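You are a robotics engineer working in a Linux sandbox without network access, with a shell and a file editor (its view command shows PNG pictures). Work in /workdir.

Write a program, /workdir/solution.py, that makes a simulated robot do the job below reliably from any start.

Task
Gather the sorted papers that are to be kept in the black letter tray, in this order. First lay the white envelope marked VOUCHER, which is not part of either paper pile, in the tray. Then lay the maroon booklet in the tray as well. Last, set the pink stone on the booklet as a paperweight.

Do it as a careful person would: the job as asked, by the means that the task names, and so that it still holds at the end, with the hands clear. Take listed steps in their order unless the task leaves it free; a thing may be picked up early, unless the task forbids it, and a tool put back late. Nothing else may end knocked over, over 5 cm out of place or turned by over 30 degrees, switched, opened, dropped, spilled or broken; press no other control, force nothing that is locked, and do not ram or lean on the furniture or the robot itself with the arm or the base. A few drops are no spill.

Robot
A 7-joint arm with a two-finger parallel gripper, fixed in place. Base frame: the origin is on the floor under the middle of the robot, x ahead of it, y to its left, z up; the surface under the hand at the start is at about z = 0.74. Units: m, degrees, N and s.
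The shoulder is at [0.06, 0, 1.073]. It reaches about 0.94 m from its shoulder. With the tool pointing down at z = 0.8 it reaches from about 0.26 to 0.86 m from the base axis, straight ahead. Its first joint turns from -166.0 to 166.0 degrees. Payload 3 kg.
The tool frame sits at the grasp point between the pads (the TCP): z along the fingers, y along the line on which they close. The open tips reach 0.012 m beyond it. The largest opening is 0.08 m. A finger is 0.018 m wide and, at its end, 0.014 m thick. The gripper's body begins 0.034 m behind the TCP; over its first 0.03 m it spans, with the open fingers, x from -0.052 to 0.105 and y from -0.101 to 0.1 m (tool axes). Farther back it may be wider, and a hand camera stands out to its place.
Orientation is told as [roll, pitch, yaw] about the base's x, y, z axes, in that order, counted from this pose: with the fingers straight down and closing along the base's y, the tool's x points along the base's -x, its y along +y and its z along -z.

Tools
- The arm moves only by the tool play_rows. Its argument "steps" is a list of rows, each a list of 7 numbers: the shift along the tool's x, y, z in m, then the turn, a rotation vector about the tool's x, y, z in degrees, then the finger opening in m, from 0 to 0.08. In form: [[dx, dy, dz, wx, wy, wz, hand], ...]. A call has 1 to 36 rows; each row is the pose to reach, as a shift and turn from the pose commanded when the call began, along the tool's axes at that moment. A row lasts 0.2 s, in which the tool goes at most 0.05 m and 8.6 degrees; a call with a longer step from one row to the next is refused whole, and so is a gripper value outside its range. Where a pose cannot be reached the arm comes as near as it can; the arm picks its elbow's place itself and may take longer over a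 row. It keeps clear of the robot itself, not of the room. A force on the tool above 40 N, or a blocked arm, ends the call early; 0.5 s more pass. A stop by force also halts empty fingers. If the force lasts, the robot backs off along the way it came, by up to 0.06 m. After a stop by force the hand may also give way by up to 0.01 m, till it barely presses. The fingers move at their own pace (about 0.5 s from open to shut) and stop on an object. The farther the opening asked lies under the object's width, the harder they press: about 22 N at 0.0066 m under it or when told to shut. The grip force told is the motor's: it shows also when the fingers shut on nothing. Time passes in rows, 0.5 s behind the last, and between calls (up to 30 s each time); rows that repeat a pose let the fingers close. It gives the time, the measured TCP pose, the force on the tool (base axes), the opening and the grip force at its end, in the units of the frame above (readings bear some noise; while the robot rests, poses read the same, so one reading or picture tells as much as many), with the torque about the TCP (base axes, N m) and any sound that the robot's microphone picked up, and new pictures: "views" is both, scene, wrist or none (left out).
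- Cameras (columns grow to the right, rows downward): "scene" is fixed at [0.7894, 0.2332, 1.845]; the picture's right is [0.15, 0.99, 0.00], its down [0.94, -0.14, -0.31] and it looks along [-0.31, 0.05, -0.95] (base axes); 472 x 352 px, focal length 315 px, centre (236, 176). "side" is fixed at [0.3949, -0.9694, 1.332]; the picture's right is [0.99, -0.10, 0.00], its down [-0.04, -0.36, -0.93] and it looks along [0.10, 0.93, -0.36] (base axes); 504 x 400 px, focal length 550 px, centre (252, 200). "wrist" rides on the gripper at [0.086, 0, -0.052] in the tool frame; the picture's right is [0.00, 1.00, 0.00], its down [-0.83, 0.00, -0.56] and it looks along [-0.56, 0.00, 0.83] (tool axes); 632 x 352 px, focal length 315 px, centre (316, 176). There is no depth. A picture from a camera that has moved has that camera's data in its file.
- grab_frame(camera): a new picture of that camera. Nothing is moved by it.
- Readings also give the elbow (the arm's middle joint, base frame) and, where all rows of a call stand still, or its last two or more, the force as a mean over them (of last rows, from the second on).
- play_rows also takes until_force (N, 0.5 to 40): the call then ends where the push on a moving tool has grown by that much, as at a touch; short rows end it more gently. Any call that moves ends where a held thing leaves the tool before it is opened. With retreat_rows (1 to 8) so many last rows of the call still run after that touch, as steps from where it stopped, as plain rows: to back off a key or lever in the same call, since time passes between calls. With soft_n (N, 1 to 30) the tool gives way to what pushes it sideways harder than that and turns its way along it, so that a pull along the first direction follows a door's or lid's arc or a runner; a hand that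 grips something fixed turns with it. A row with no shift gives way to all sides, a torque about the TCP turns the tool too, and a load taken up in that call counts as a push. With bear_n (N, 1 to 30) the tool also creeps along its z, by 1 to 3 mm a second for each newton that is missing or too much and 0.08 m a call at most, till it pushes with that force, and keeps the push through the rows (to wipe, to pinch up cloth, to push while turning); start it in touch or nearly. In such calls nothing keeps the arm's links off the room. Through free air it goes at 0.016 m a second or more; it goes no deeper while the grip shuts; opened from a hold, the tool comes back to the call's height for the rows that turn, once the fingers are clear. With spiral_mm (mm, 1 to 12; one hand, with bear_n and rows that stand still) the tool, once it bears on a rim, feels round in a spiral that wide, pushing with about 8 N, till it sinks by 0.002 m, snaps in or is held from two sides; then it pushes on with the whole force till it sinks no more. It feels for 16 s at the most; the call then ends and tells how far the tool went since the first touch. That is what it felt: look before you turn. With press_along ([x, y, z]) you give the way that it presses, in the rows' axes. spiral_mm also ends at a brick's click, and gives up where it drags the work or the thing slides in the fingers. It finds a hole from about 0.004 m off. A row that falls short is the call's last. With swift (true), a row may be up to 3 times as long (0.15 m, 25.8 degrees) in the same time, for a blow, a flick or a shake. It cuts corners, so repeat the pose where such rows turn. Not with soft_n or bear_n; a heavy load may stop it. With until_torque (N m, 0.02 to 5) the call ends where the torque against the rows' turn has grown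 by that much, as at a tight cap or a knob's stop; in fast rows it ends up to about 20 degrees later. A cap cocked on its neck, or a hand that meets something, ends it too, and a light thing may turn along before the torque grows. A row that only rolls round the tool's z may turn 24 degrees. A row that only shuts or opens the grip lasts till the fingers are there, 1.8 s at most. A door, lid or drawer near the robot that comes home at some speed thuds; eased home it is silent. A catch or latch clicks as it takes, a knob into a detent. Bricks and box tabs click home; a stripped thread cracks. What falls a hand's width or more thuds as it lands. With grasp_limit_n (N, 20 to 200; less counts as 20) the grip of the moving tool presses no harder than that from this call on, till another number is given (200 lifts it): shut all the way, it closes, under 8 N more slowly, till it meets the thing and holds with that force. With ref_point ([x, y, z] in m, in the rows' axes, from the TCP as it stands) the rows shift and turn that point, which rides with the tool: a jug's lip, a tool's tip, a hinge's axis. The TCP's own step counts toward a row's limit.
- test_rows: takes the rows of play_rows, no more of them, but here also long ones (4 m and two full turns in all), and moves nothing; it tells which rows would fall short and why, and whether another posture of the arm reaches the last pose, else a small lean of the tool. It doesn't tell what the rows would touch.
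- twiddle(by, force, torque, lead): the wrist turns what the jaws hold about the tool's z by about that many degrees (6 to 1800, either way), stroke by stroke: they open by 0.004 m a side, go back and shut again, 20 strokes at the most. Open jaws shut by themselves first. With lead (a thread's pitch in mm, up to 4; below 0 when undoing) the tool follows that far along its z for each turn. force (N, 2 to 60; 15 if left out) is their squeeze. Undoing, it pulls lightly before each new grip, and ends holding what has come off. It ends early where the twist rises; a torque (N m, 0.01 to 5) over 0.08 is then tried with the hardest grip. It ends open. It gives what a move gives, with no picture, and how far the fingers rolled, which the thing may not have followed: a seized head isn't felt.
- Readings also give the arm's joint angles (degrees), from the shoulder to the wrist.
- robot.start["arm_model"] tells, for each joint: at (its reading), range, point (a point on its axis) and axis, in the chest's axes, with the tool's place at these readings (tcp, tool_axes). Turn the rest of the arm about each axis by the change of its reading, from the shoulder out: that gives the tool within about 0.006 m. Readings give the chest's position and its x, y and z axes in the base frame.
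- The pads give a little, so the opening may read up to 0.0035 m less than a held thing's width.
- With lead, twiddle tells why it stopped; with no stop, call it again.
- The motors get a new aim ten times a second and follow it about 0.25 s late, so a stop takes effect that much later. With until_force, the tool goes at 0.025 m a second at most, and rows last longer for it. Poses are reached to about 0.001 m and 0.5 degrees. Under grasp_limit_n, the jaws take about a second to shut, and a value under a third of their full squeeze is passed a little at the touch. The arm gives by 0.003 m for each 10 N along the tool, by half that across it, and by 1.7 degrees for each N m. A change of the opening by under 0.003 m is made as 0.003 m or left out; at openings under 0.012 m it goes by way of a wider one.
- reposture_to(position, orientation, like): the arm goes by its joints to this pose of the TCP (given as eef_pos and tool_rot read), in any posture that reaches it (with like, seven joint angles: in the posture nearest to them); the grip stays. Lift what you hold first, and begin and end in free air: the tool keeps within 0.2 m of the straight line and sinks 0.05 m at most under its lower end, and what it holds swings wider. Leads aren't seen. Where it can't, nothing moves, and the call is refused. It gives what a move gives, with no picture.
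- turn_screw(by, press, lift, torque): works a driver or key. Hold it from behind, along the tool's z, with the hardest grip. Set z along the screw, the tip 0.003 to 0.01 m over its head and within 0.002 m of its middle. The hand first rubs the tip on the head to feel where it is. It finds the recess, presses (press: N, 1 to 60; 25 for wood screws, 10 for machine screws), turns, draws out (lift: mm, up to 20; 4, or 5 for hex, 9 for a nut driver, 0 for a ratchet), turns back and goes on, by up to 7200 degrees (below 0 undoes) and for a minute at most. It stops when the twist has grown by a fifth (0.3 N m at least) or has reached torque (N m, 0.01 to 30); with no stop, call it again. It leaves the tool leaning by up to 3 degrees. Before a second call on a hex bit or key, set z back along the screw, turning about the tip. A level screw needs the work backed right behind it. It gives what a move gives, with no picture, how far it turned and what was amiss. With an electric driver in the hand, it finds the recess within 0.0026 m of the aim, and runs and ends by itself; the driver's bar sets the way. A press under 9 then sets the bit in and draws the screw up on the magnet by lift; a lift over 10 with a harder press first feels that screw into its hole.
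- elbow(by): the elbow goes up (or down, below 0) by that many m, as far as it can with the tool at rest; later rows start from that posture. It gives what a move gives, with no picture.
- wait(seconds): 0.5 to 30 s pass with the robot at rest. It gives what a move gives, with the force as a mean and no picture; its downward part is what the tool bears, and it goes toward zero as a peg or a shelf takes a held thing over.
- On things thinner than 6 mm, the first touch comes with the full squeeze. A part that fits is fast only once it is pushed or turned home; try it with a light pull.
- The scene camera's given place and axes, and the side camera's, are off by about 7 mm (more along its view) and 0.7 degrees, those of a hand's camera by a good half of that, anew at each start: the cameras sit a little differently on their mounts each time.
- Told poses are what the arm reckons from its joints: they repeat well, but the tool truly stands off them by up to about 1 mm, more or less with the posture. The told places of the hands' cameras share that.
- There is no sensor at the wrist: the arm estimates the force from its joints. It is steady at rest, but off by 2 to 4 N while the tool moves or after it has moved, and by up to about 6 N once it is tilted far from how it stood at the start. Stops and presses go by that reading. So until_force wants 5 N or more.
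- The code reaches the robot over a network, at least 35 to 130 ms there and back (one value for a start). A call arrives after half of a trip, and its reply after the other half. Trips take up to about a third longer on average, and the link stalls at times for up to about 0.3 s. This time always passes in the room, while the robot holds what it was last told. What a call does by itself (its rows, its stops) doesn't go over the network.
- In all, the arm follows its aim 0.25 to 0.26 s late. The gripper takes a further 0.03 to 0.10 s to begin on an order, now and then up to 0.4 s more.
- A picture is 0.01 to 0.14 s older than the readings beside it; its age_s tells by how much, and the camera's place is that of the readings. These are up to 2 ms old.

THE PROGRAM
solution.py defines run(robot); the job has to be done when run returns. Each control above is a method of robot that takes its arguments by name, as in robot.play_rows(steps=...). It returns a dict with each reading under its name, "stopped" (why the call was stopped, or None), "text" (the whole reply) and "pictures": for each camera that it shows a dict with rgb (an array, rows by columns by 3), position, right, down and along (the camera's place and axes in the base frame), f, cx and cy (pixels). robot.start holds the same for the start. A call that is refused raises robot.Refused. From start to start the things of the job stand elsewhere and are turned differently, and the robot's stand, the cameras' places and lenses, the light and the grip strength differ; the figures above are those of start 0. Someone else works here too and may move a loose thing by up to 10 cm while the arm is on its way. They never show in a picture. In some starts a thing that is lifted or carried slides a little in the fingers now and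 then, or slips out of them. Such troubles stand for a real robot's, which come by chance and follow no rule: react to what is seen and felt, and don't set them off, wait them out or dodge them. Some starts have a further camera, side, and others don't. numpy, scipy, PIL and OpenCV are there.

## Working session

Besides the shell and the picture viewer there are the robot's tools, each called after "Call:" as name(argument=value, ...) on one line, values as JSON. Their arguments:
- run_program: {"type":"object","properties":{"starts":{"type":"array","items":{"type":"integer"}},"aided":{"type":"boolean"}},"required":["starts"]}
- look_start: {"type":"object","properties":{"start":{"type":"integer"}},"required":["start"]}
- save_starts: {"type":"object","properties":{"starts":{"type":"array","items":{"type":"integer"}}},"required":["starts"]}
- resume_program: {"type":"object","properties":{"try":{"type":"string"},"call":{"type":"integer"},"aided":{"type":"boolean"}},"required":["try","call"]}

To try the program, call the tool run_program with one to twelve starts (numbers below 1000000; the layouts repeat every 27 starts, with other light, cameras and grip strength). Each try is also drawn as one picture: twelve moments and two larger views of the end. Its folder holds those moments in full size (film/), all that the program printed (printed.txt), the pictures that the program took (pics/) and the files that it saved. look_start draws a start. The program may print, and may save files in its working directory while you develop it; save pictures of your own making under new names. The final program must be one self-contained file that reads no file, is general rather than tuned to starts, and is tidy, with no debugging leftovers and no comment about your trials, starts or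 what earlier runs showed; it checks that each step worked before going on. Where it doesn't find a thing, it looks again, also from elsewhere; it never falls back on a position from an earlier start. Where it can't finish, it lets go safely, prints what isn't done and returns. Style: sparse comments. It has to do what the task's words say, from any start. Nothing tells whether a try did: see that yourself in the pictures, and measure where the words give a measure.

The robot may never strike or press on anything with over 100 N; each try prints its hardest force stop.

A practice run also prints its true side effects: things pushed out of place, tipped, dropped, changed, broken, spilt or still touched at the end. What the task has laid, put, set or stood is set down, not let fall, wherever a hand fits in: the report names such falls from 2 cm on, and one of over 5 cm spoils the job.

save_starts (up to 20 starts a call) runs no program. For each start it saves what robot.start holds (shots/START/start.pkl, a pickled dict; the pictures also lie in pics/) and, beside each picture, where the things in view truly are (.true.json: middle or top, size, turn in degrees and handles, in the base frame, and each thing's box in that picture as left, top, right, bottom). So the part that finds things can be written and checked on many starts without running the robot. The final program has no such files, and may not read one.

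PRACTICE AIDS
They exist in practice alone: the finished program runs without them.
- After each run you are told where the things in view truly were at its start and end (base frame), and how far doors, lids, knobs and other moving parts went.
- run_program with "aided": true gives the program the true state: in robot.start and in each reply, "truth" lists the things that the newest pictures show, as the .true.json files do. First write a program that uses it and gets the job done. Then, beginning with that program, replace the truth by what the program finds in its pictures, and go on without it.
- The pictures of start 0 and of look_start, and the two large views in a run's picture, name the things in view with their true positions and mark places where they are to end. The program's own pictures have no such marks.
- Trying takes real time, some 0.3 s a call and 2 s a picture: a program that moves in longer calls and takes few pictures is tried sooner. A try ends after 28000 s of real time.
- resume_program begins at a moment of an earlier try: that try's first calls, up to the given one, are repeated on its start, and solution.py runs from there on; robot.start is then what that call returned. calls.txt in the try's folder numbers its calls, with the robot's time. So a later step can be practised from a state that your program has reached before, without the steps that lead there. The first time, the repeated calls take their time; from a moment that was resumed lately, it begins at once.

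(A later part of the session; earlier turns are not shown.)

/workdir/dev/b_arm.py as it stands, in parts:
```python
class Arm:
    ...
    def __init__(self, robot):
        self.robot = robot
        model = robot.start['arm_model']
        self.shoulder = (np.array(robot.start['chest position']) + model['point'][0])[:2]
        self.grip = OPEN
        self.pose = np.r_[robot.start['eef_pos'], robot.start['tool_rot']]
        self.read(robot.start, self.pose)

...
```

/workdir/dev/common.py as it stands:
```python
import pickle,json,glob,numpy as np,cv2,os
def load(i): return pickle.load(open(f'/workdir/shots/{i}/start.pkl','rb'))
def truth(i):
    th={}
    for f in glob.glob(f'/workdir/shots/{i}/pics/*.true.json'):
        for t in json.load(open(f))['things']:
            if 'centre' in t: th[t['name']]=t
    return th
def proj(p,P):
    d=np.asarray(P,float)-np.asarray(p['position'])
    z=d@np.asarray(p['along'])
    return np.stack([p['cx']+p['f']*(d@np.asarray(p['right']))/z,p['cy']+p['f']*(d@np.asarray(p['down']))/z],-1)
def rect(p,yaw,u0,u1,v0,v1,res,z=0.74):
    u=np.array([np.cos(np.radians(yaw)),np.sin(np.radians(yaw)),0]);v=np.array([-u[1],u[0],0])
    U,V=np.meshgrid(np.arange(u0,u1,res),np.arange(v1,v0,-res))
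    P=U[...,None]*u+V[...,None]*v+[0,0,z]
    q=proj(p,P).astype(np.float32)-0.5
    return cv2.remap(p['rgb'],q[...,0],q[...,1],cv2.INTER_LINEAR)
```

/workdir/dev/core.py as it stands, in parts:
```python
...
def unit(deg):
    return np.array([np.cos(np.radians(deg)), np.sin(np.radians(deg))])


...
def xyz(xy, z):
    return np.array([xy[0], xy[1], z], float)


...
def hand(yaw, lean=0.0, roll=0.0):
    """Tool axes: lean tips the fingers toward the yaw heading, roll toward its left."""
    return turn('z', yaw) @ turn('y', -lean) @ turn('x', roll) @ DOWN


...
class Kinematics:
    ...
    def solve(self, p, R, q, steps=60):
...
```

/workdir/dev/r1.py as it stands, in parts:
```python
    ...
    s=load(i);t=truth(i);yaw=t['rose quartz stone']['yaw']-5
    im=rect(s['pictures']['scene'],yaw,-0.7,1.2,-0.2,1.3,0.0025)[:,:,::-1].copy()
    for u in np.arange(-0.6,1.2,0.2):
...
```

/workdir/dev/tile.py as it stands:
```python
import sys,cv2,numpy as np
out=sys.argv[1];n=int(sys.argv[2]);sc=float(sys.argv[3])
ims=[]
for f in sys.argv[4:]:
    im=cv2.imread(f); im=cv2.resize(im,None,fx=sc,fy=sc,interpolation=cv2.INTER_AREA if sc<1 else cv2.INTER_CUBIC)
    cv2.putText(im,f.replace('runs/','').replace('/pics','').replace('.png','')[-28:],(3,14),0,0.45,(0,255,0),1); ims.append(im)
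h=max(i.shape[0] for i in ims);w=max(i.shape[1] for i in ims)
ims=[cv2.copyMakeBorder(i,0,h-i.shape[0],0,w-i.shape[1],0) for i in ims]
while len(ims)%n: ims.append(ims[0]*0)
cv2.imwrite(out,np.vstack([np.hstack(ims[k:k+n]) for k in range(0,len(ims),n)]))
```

```bash
cd /workdir; head -22 runs/008_start0/printed.txt | cut -c1-190; P=runs/008_start0/pics; ls $P | grep png | tr '\n' ' '
```

```text
>> stroke vouc uv [0.501 0.234] yaw -32.0 tilt 0 [0.74, 0.742] rel [-0.014 -0.007  0.109] w 0.0801 0.0 F [ 0.8 -0.9 -1.9] [ -6.  38.   5.  97.  -4.  45. -32.] 
>> stroke vouc uv [0.507 0.232] yaw -3.0 tilt 0 [0.74, 0.742] rel [ 0.002 -0.007  0.109] w 0.0801 0.1 F [ 0.6 -2.1 -2. ] [-11.  41.  12.  93. -11.  48. -56.] 
>> stroke vouc uv [0.488 0.045] yaw -4.0 tilt 0 [0.74, 0.742] rel [-0.02  -0.008  0.11 ] w 0.0801 0.1 F [ 0.3 -0.9 -2.2] [-25.  21.   9. 127.  -6.  32. -53.] 
>> stroke vouc uv [0.482 0.02 ] yaw -4.0 tilt 0 [0.74, 0.742] rel [ 0.006 -0.002  0.111] w 0.0801 0.0 F [ 1.1 -1.3 -1.9] [-26.  21.  10. 127.  -6.  33. -52.] 
>> stroke vouc uv [0.48  0.016] yaw -4.0 tilt 0 [0.74, 0.742] rel [ 0.01  -0.001  0.113] w 0.0801 0.0 F [ 0.5 -1.1 -1.5] [-26.  21.  10. 127.  -6.  33. -52.] 
>> edge vouc uv [0.48  0.016] yaw -4.0 tilt 0 [0.74, 0.742] rel [-0.06  -0.035  0.199] w 0.0801 0.1 F [ 0.  -1.3 -0.7] [-12.   5.   2. 133.  -0.  42.  36.] 
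>> in vouc uv [0.48  0.016] yaw -4.0 tilt 0 [0.74, 0.742] rel [-0.001 -0.     0.033] w 0.0399 0.0 F [ 0.6  0.  -2.4] [-47.  55.   5. 114.  90.  86. -79.] 
>> shut vouc uv [0.48  0.016] yaw -4.0 tilt 0 [0.74, 0.742] rel [-0.001 -0.     0.033] w 0.0012 22.0 F [ 0.6 -0.1 -2.4] [-47.  55.   5. 114.  90.  86. -79.] 
>> up vouc uv [0.482 0.118] yaw -2.0 tilt 60 [0.823, 0.919] rel [-0.001 -0.001  0.033] w 0.0012 22.0 F [ 0.   0.  -1.8] [-11.  18.  -0. 125.  55.  31. -13.] 
>> over vouc uv [-0.112  0.291] yaw 1.0 tilt 60 [0.822, 0.92] rel [-0.     0.     0.033] w 0.0012 21.9 F [ 1.6 -1.3 -2.4] [ 60.  19.  10. 124. 124. -16. -18.] 
>> over vouc uv [-0.112  0.291] yaw 1.0 tilt 60 [0.822, 0.92] rel [-0.     0.     0.033] w 0.0012 21.9 F [ 1.6 -1.3 -2.4] [ 60.  19.  10. 124. 124. -16. -18.] 
>> down vouc uv [-0.11   0.291] yaw 1.0 tilt 60 [0.744, 0.838] rel [-0.001  0.     0.034] w 0.0012 21.8 F [ 0.6 -2.5  1.4] [ 91.  30. -24. 124. 132.  -0. -17.] 
>> open vouc uv [-0.109  0.278] yaw 1.0 tilt 36 [0.744, 0.803] rel [-0.001 -0.019  0.041] w 0.0798 0.1 F [ 0.3  0.  -1.6] [ 91.  31. -24. 124. 132.  -0. -17.] 
>> low vouc uv [-0.108  0.275] yaw 3.0 tilt 0 [0.744, 0.746] rel [-0.002  0.     0.049] w 0.0798 0.1 F [ 1.3  0.8 -1.1] [ 99.  35. -32. 127. 142.   6. -22.] 
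>> low vouc uv [-0.108  0.275] yaw 3.0 tilt 0 [0.744, 0.746] rel [-0.002  0.     0.049] w 0.0798 0.1 F [ 1.3  0.8 -1.1] [ 99.  35. -32. 127. 142.   6. -22.] 
>> back vouc uv [-0.108  0.275] yaw 3.0 tilt 0 [0.744, 0.746] rel [-0.002  0.016  0.058] w 0.0798 0.0 F [ 0.8  0.  -1.1] [103.  34. -34. 130. 145.   7. -24.] 
>> done vouc uv [-0.108  0.275] yaw 3.0 tilt 0 [0.744, 0.746] rel [-0.097 -0.001  0.235] w 0.0798 0.1 F [ 0.5 -0.7 -1.7] [ 93. -14. -34. 146. -11.  46.  22.] 
tray [-0.10889444  0.24716086]
>> stroke maro uv [0.286 0.267] yaw -91.0 tilt 0 [0.74, 0.744] rel [-0.002 -0.002  0.11 ] w 0.0798 0.0 F [ 1.2 -1.3 -2.7] [ 52.  31. -36. 119.  29.  39. -47.] 
>> stroke maro uv [0.479 0.017] yaw -91.0 tilt 0 [0.74, 0.744] rel [0.012 0.    0.112] w 0.0798 0.0 F [ 0.2 -2.4 -1.1] [ 22.  26. -36. 126.  26.  36. -78.] 
>> edge maro uv [0.479 0.017] yaw -91.0 tilt 0 [0.74, 0.744] rel [-0.06  -0.033  0.198] w 0.0798 0.0 F [ 0.8 -1.6 -1.9] [ 58.  14. -68. 133.  19.  43.  22.] 
>> in maro uv [0.479 0.017] yaw -91.0 tilt 0 [0.74, 0.744] rel [-0.    -0.001  0.038] w 0.0399 0.0 F [ 0.9 -0.8 -2. ] [-18.  59. -24. 115. 108. 107. -76.] 
000_scene.png 000_side.png 000_wrist.png 008_wrist.png 016_wrist.png 024_wrist.png 031_wrist.png 038_wrist.png 041_wrist.png 045_wrist.png 047_wrist.png 050_wrist.png 052_wrist.png 053_scene.png 056_side.png 060_wrist.png 062_wrist.png 063_side.png 065_wrist.png 068_wrist.png 076_wrist.png 084_wrist.png 086_wrist.png 090_wrist.png 092_wrist.png 095_wrist.png 097_wrist.png 098_scene.png 101_side.png 104_wrist.png 107_wrist.png 108_side.png 110_wrist.png 112_wrist.png 115_wrist.png 117_wrist.png 119_wrist.png 
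```

View /workdir/runs/008_start0/film.png

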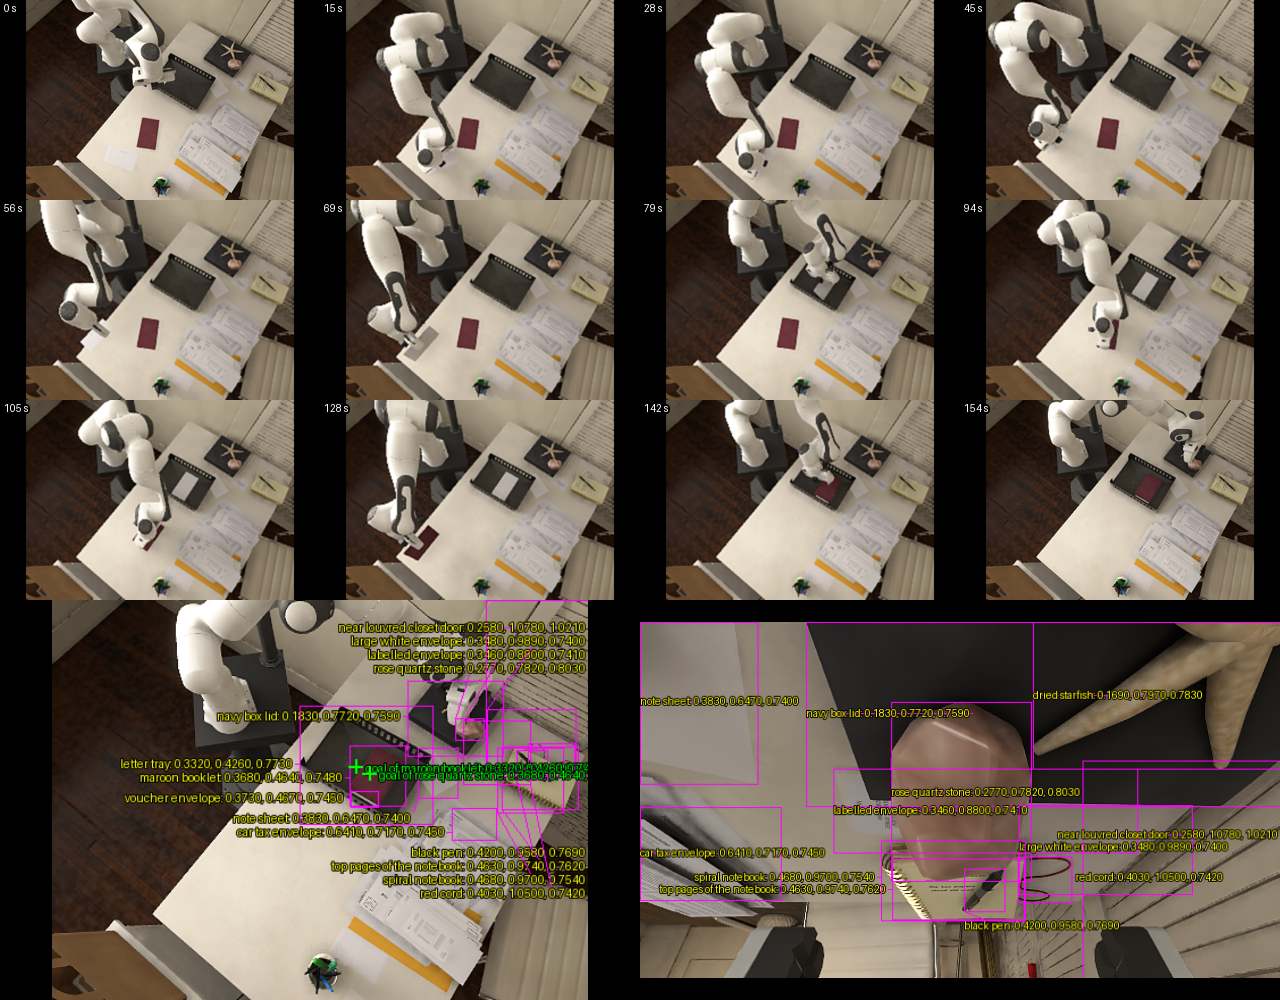

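```bash
cd /workdir; P=runs/008_start0/pics; python3 dev/tile.py dev/m1.png 3 0.8 $P/041_wrist.png $P/047_wrist.png $P/050_wrist.png $P/052_wrist.png $P/097_wrist.png $P/068_wrist.png $P/115_wrist.png $P/117_wrist.png $P/063_side.png
```

```text
(no output)
```

View /workdir/dev/m1.png

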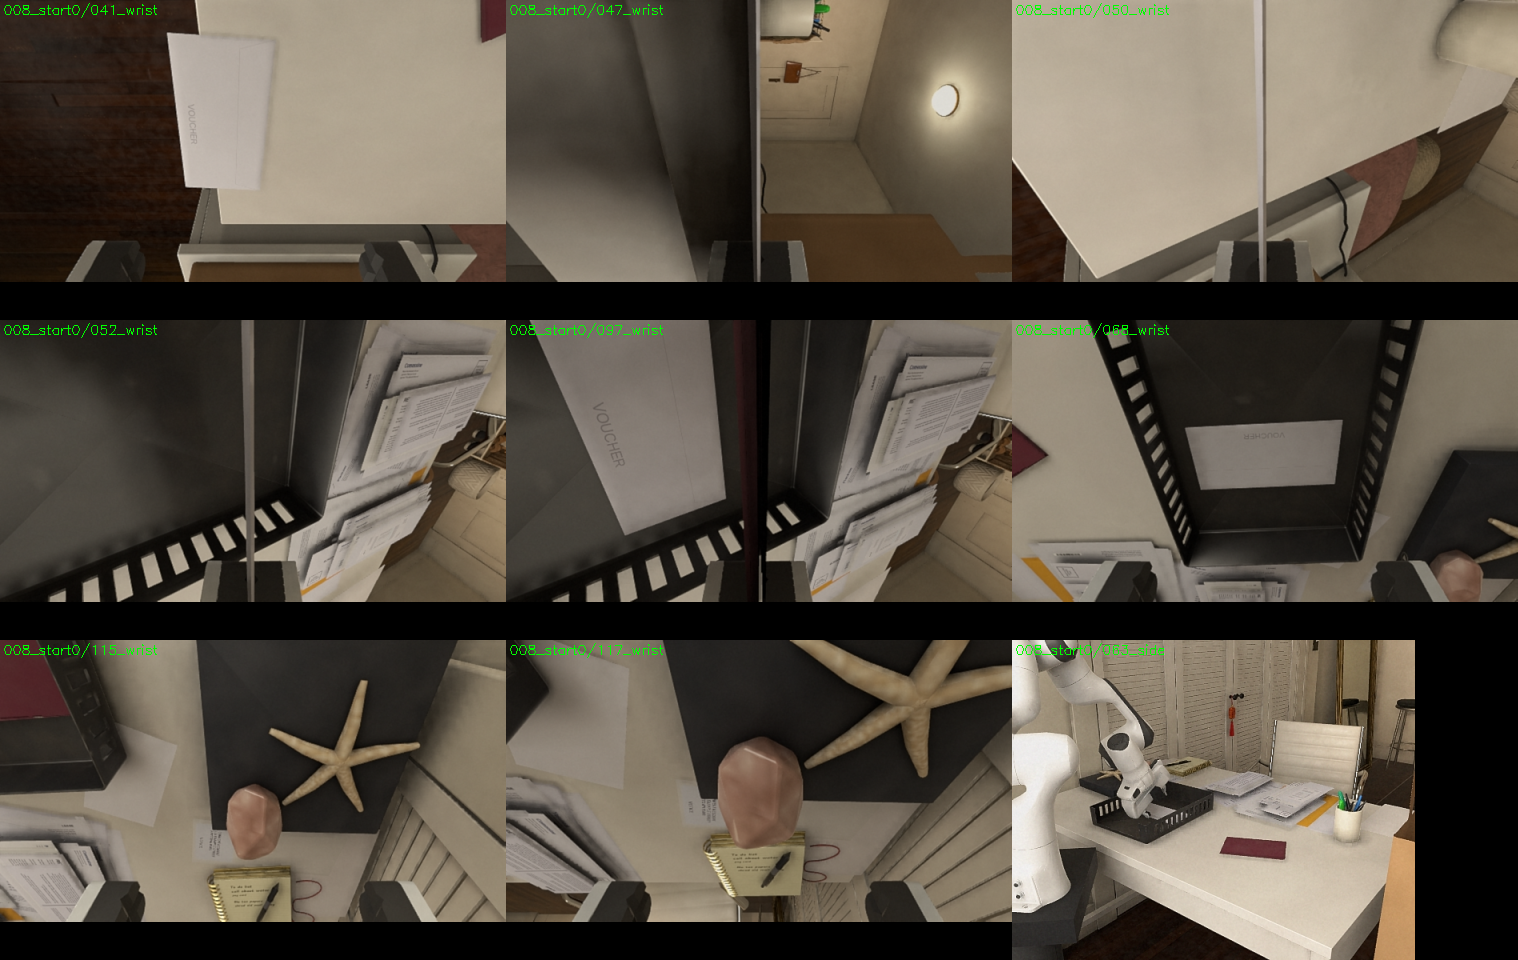

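```bash
cd /workdir/dev; cat > f1.py <<'E'
from common import *
ims=[]
for i in [0,1,2,7,9,13,15,16,28,30]:
    p=load(i)['pictures']['wrist']
    im=p['rgb'][260:352,70:570,::-1]
    im=cv2.resize(im,None,fx=1.5,fy=1.5,interpolation=cv2.INTER_CUBIC); cv2.putText(im,str(i),(350,20),0,0.6,(0,255,0),2)
    ims.append(im)
cv2.imwrite('m1.png',np.vstack([np.hstack(ims[k:k+2]) for k in range(0,10,2)]))
from scipy.spatial.transform import Rotation as Rt
for i in range(6):
    s=load(i);p=s['pictures']['wrist']
    R=Rt.from_euler('xyz',s['tool_rot'],degrees=True).as_matrix()@np.diag([-1,1,-1])
    print(np.round((p['position']-s['eef_pos'])@R,4),np.round(p['along']@R,4),np.round(p['right']@R,4),p['f'])
E
python3 f1.py
```

```text
[ 0.0858 -0.0003 -0.051 ] [-0.5618  0.      0.8273] [0.0019 1.     0.0012] 315.2
[ 0.0865  0.0006 -0.0512] [-5.626e-01 -5.000e-04  8.268e-01] [0.001  1.     0.0012] 315.2
[ 0.0863  0.0006 -0.0513] [-5.619e-01 -6.000e-04  8.272e-01] [-0.0011  1.      0.    ] 315.2
[ 0.086  -0.0002 -0.0514] [-0.563  -0.0012  0.8265] [-5.e-04  1.e+00  1.e-03] 315.2
[ 0.0868  0.0003 -0.0512] [-5.627e-01  2.000e-04  8.266e-01] [ 3.e-04  1.e+00 -1.e-04] 315.2
[ 0.0871 -0.0004 -0.0512] [-0.5623  0.0013  0.8269] [-3.0e-04  1.0e+00 -1.8e-03] 315.2
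```

View /workdir/dev/m1.png

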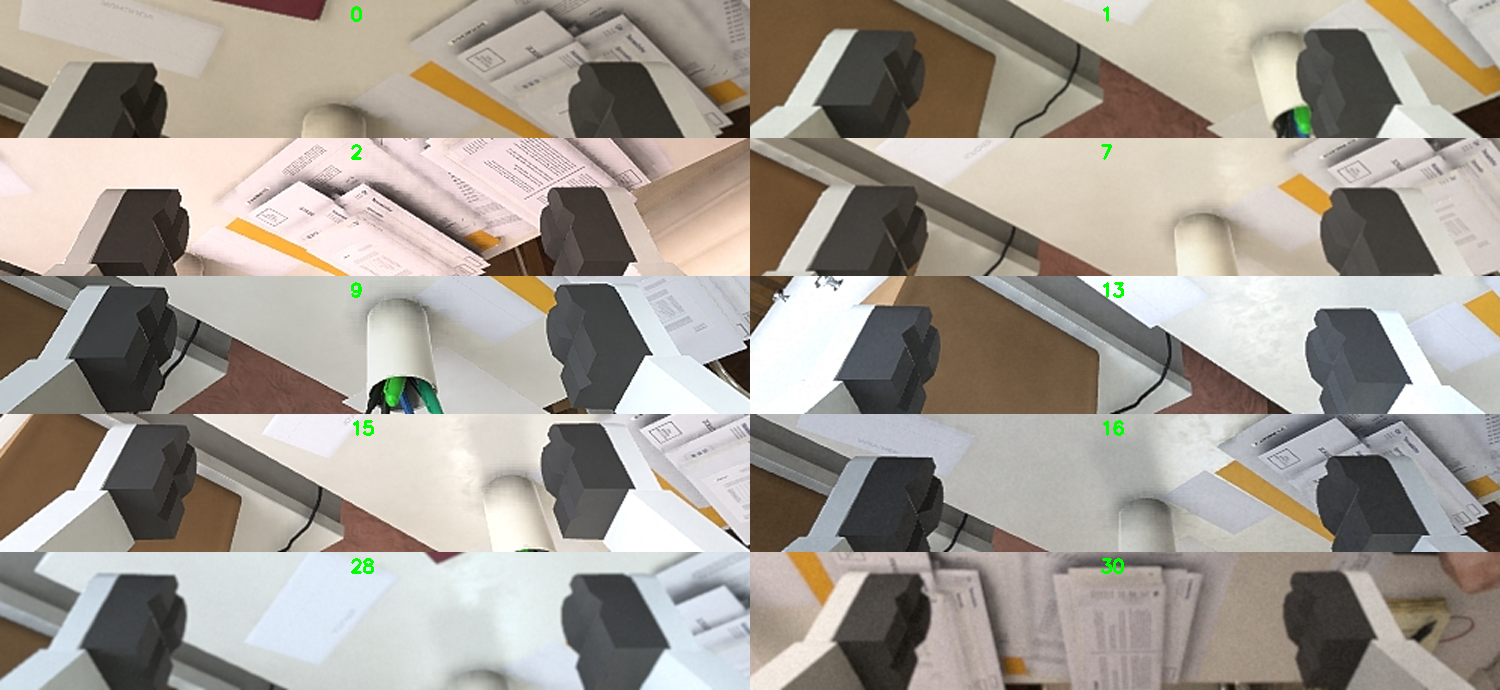

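```bash
cd /workdir/dev; cat > ik2.py <<'E'
from common import *
from core import *
np.set_printoptions(precision=0,suppress=True,linewidth=200)
s=load(0);K=Kinematics(s)
yaw=-45
u=unit(yaw);v=unit(yaw+90)
for tu,tv in [(-0.1,0.37),(0.0,0.44),(0.1,0.5)]:
  for D in range(-40,230,20):
    hy=yaw+D
    p0=xyz(K.shoulder[:2]+u*0.48+v*0.4,0.9)
    q=K.solve(p0,hand(yaw,0,45),np.array([-11.,18,0,125,55,31,-13]))
    p1=xyz(K.shoulder[:2]+u*tu+v*tv,0.9)
    ok=True
    for a in np.linspace(0,1,25):
        q=K.solve(p0+(p1-p0)*a,hand(yaw+D*a,0,45),q)
        if q is None: break
    q1=q
    if q is not None:
      for a in np.linspace(0,1,8):
        q=K.solve(p1-[0,0,0.11*a],hand(hy,0,45),q)
        if q is None: break
    print(tu,tv,D,q1,q,None if q is None else round(min((q-K.lo).min(),(K.hi-q).min())))
E
python3 ik2.py
```

```text
-0.1 0.37 -40 None None None
-0.1 0.37 -20 None None None
-0.1 0.37 0 None None None
-0.1 0.37 20 None None None
-0.1 0.37 40 [ 36. -12.  25. 163. 127.  26. -54.] [ 40.  14.  14. 156. 145.  34. -86.] 18
-0.1 0.37 60 [ 31. -11.  23. 163.  99.  38. -50.] [ 37.  15.  14. 154. 116.  36. -78.] 20
-0.1 0.37 80 [ 26.  -7.  21. 159.  76.  48. -51.] [ 33.  17.  15. 152.  89.  40. -73.] 22
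-0.1 0.37 100 [ 24.  -1.  20. 152.  57.  57. -55.] [ 31.  19.  14. 147.  64.  45. -69.] 27
-0.1 0.37 120 [ 24.   4.  20. 144.  41.  65. -59.] [ 32.  22.  14. 141.  44.  51. -67.] 33
-0.1 0.37 140 [ 26.   9.  21. 137.  27.  72. -64.] [ 33.  25.  14. 135.  27.  58. -69.] 39
-0.1 0.37 160 [ 29.  13.  22. 131.  14.  78. -71.] [ 37.  28.  15. 130.  13.  65. -73.] 44
-0.1 0.37 180 [ 33.  16.  24. 127.   3.  82. -78.] [ 41.  30.  15. 126.   1.  69. -79.] 48
-0.1 0.37 200 [ 37.  17.  25. 126.  -8.  84. -87.] [ 45.  30.  16. 125. -11.  72. -85.] 49
-0.1 0.37 220 [ 40.  16.  27. 128. -18.  83. -96.] [ 49.  30.  17. 127. -22.  71. -92.] 47
0.0 0.44 -40 None None None
0.0 0.44 -20 None None None
0.0 0.44 0 None None None
0.0 0.44 20 [ 27.  -2.  20. 152. 135.  19. -59.] [ 33.  19.   9. 147. 150.  30. -83.] 14
0.0 0.44 40 [ 23.  -2.  19. 154. 103.  31. -49.] [ 28.  19.  11. 146. 120.  33. -74.] 28
0.0 0.44 60 [ 18.   0.  17. 151.  79.  42. -48.] [ 24.  21.  12. 144.  92.  38. -68.] 30
0.0 0.44 80 [ 16.   5.  16. 144.  59.  53. -50.] [ 21.  23.  12. 139.  67.  44. -64.] 35
0.0 0.44 100 [ 16.  10.  15. 136.  43.  63. -54.] [ 21.  27.  11. 133.  47.  53. -63.] 41
0.0 0.44 120 [ 17.  16.  16. 128.  29.  72. -60.] [ 23.  30.  11. 126.  31.  61. -65.] 48
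0.0 0.44 140 [ 20.  20.  17. 121.  17.  80. -67.] [ 25.  33.  11. 119.  17.  69. -70.] 55
0.0 0.44 160 [ 23.  23.  18. 115.   5.  86. -75.] [ 29.  36.  12. 114.   5.  74. -77.] 60
0.0 0.44 180 [ 27.  24.  19. 113.  -6.  89. -85.] [ 33.  36.  12. 112.  -7.  77. -85.] 62
0.0 0.44 200 [ 31.  24.  21. 115. -17.  88. -95.] [ 37.  36.  13. 114. -18.  77. -93.] 60
0.0 0.44 220 [  34.   21.   22.  120.  -27.   84. -105.] [  40.   34.   13.  118.  -30.   74. -100.] 56
0.1 0.5 -40 [110.  40. -64. 129. 159.  -3. -12.] [110.  63. -56. 127. 154.   9.  13.] 10
0.1 0.5 -20 None None None
0.1 0.5 0 [ 25.   9.  11. 136. 151.  11. -69.] [ 35.  25.  -1. 134. 160.  25. -79.] 4
0.1 0.5 20 [ 18.   7.  16. 141. 112.  22. -48.] [ 23.  25.   8. 135. 129.  28. -70.] 35
0.1 0.5 40 [ 14.   8.  14. 141.  85.  35. -43.] [ 18.  26.  10. 134.  99.  34. -62.] 40
0.1 0.5 60 [ 11.  12.  12. 135.  65.  48. -44.] [ 15.  28.  10. 130.  73.  42. -57.] 44
0.1 0.5 80 [ 10.  17.  12. 127.  48.  60. -47.] [ 14.  32.   9. 123.  53.  52. -57.] 51
0.1 0.5 100 [ 10.  23.  12. 117.  34.  71. -53.] [ 14.  36.   8. 115.  36.  62. -59.] 59
0.1 0.5 120 [ 13.  28.  12. 108.  22.  82. -60.] [ 17.  40.   8. 106.  23.  72. -65.] 59
0.1 0.5 140 [ 16.  32.  13. 100.  10.  90. -69.] [ 20.  43.   9.  99.  11.  80. -72.] 56
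0.1 0.5 160 [ 20.  35.  14.  96.  -1.  95. -80.] [ 24.  45.   9.  95.  -1.  85. -82.] 54
0.1 0.5 180 [ 23.  35.  15.  96. -12.  96. -92.] [ 28.  45.  10.  95. -12.  86. -91.] 54
0.1 0.5 200 [  27.   32.   16.  100.  -23.   93. -103.] [  31.   43.   10.   99.  -24.   82. -101.] 56
0.1 0.5 220 [  29.   28.   17.  108.  -34.   86. -113.] [  34.   40.   11.  106.  -36.   76. -109.] 59
```

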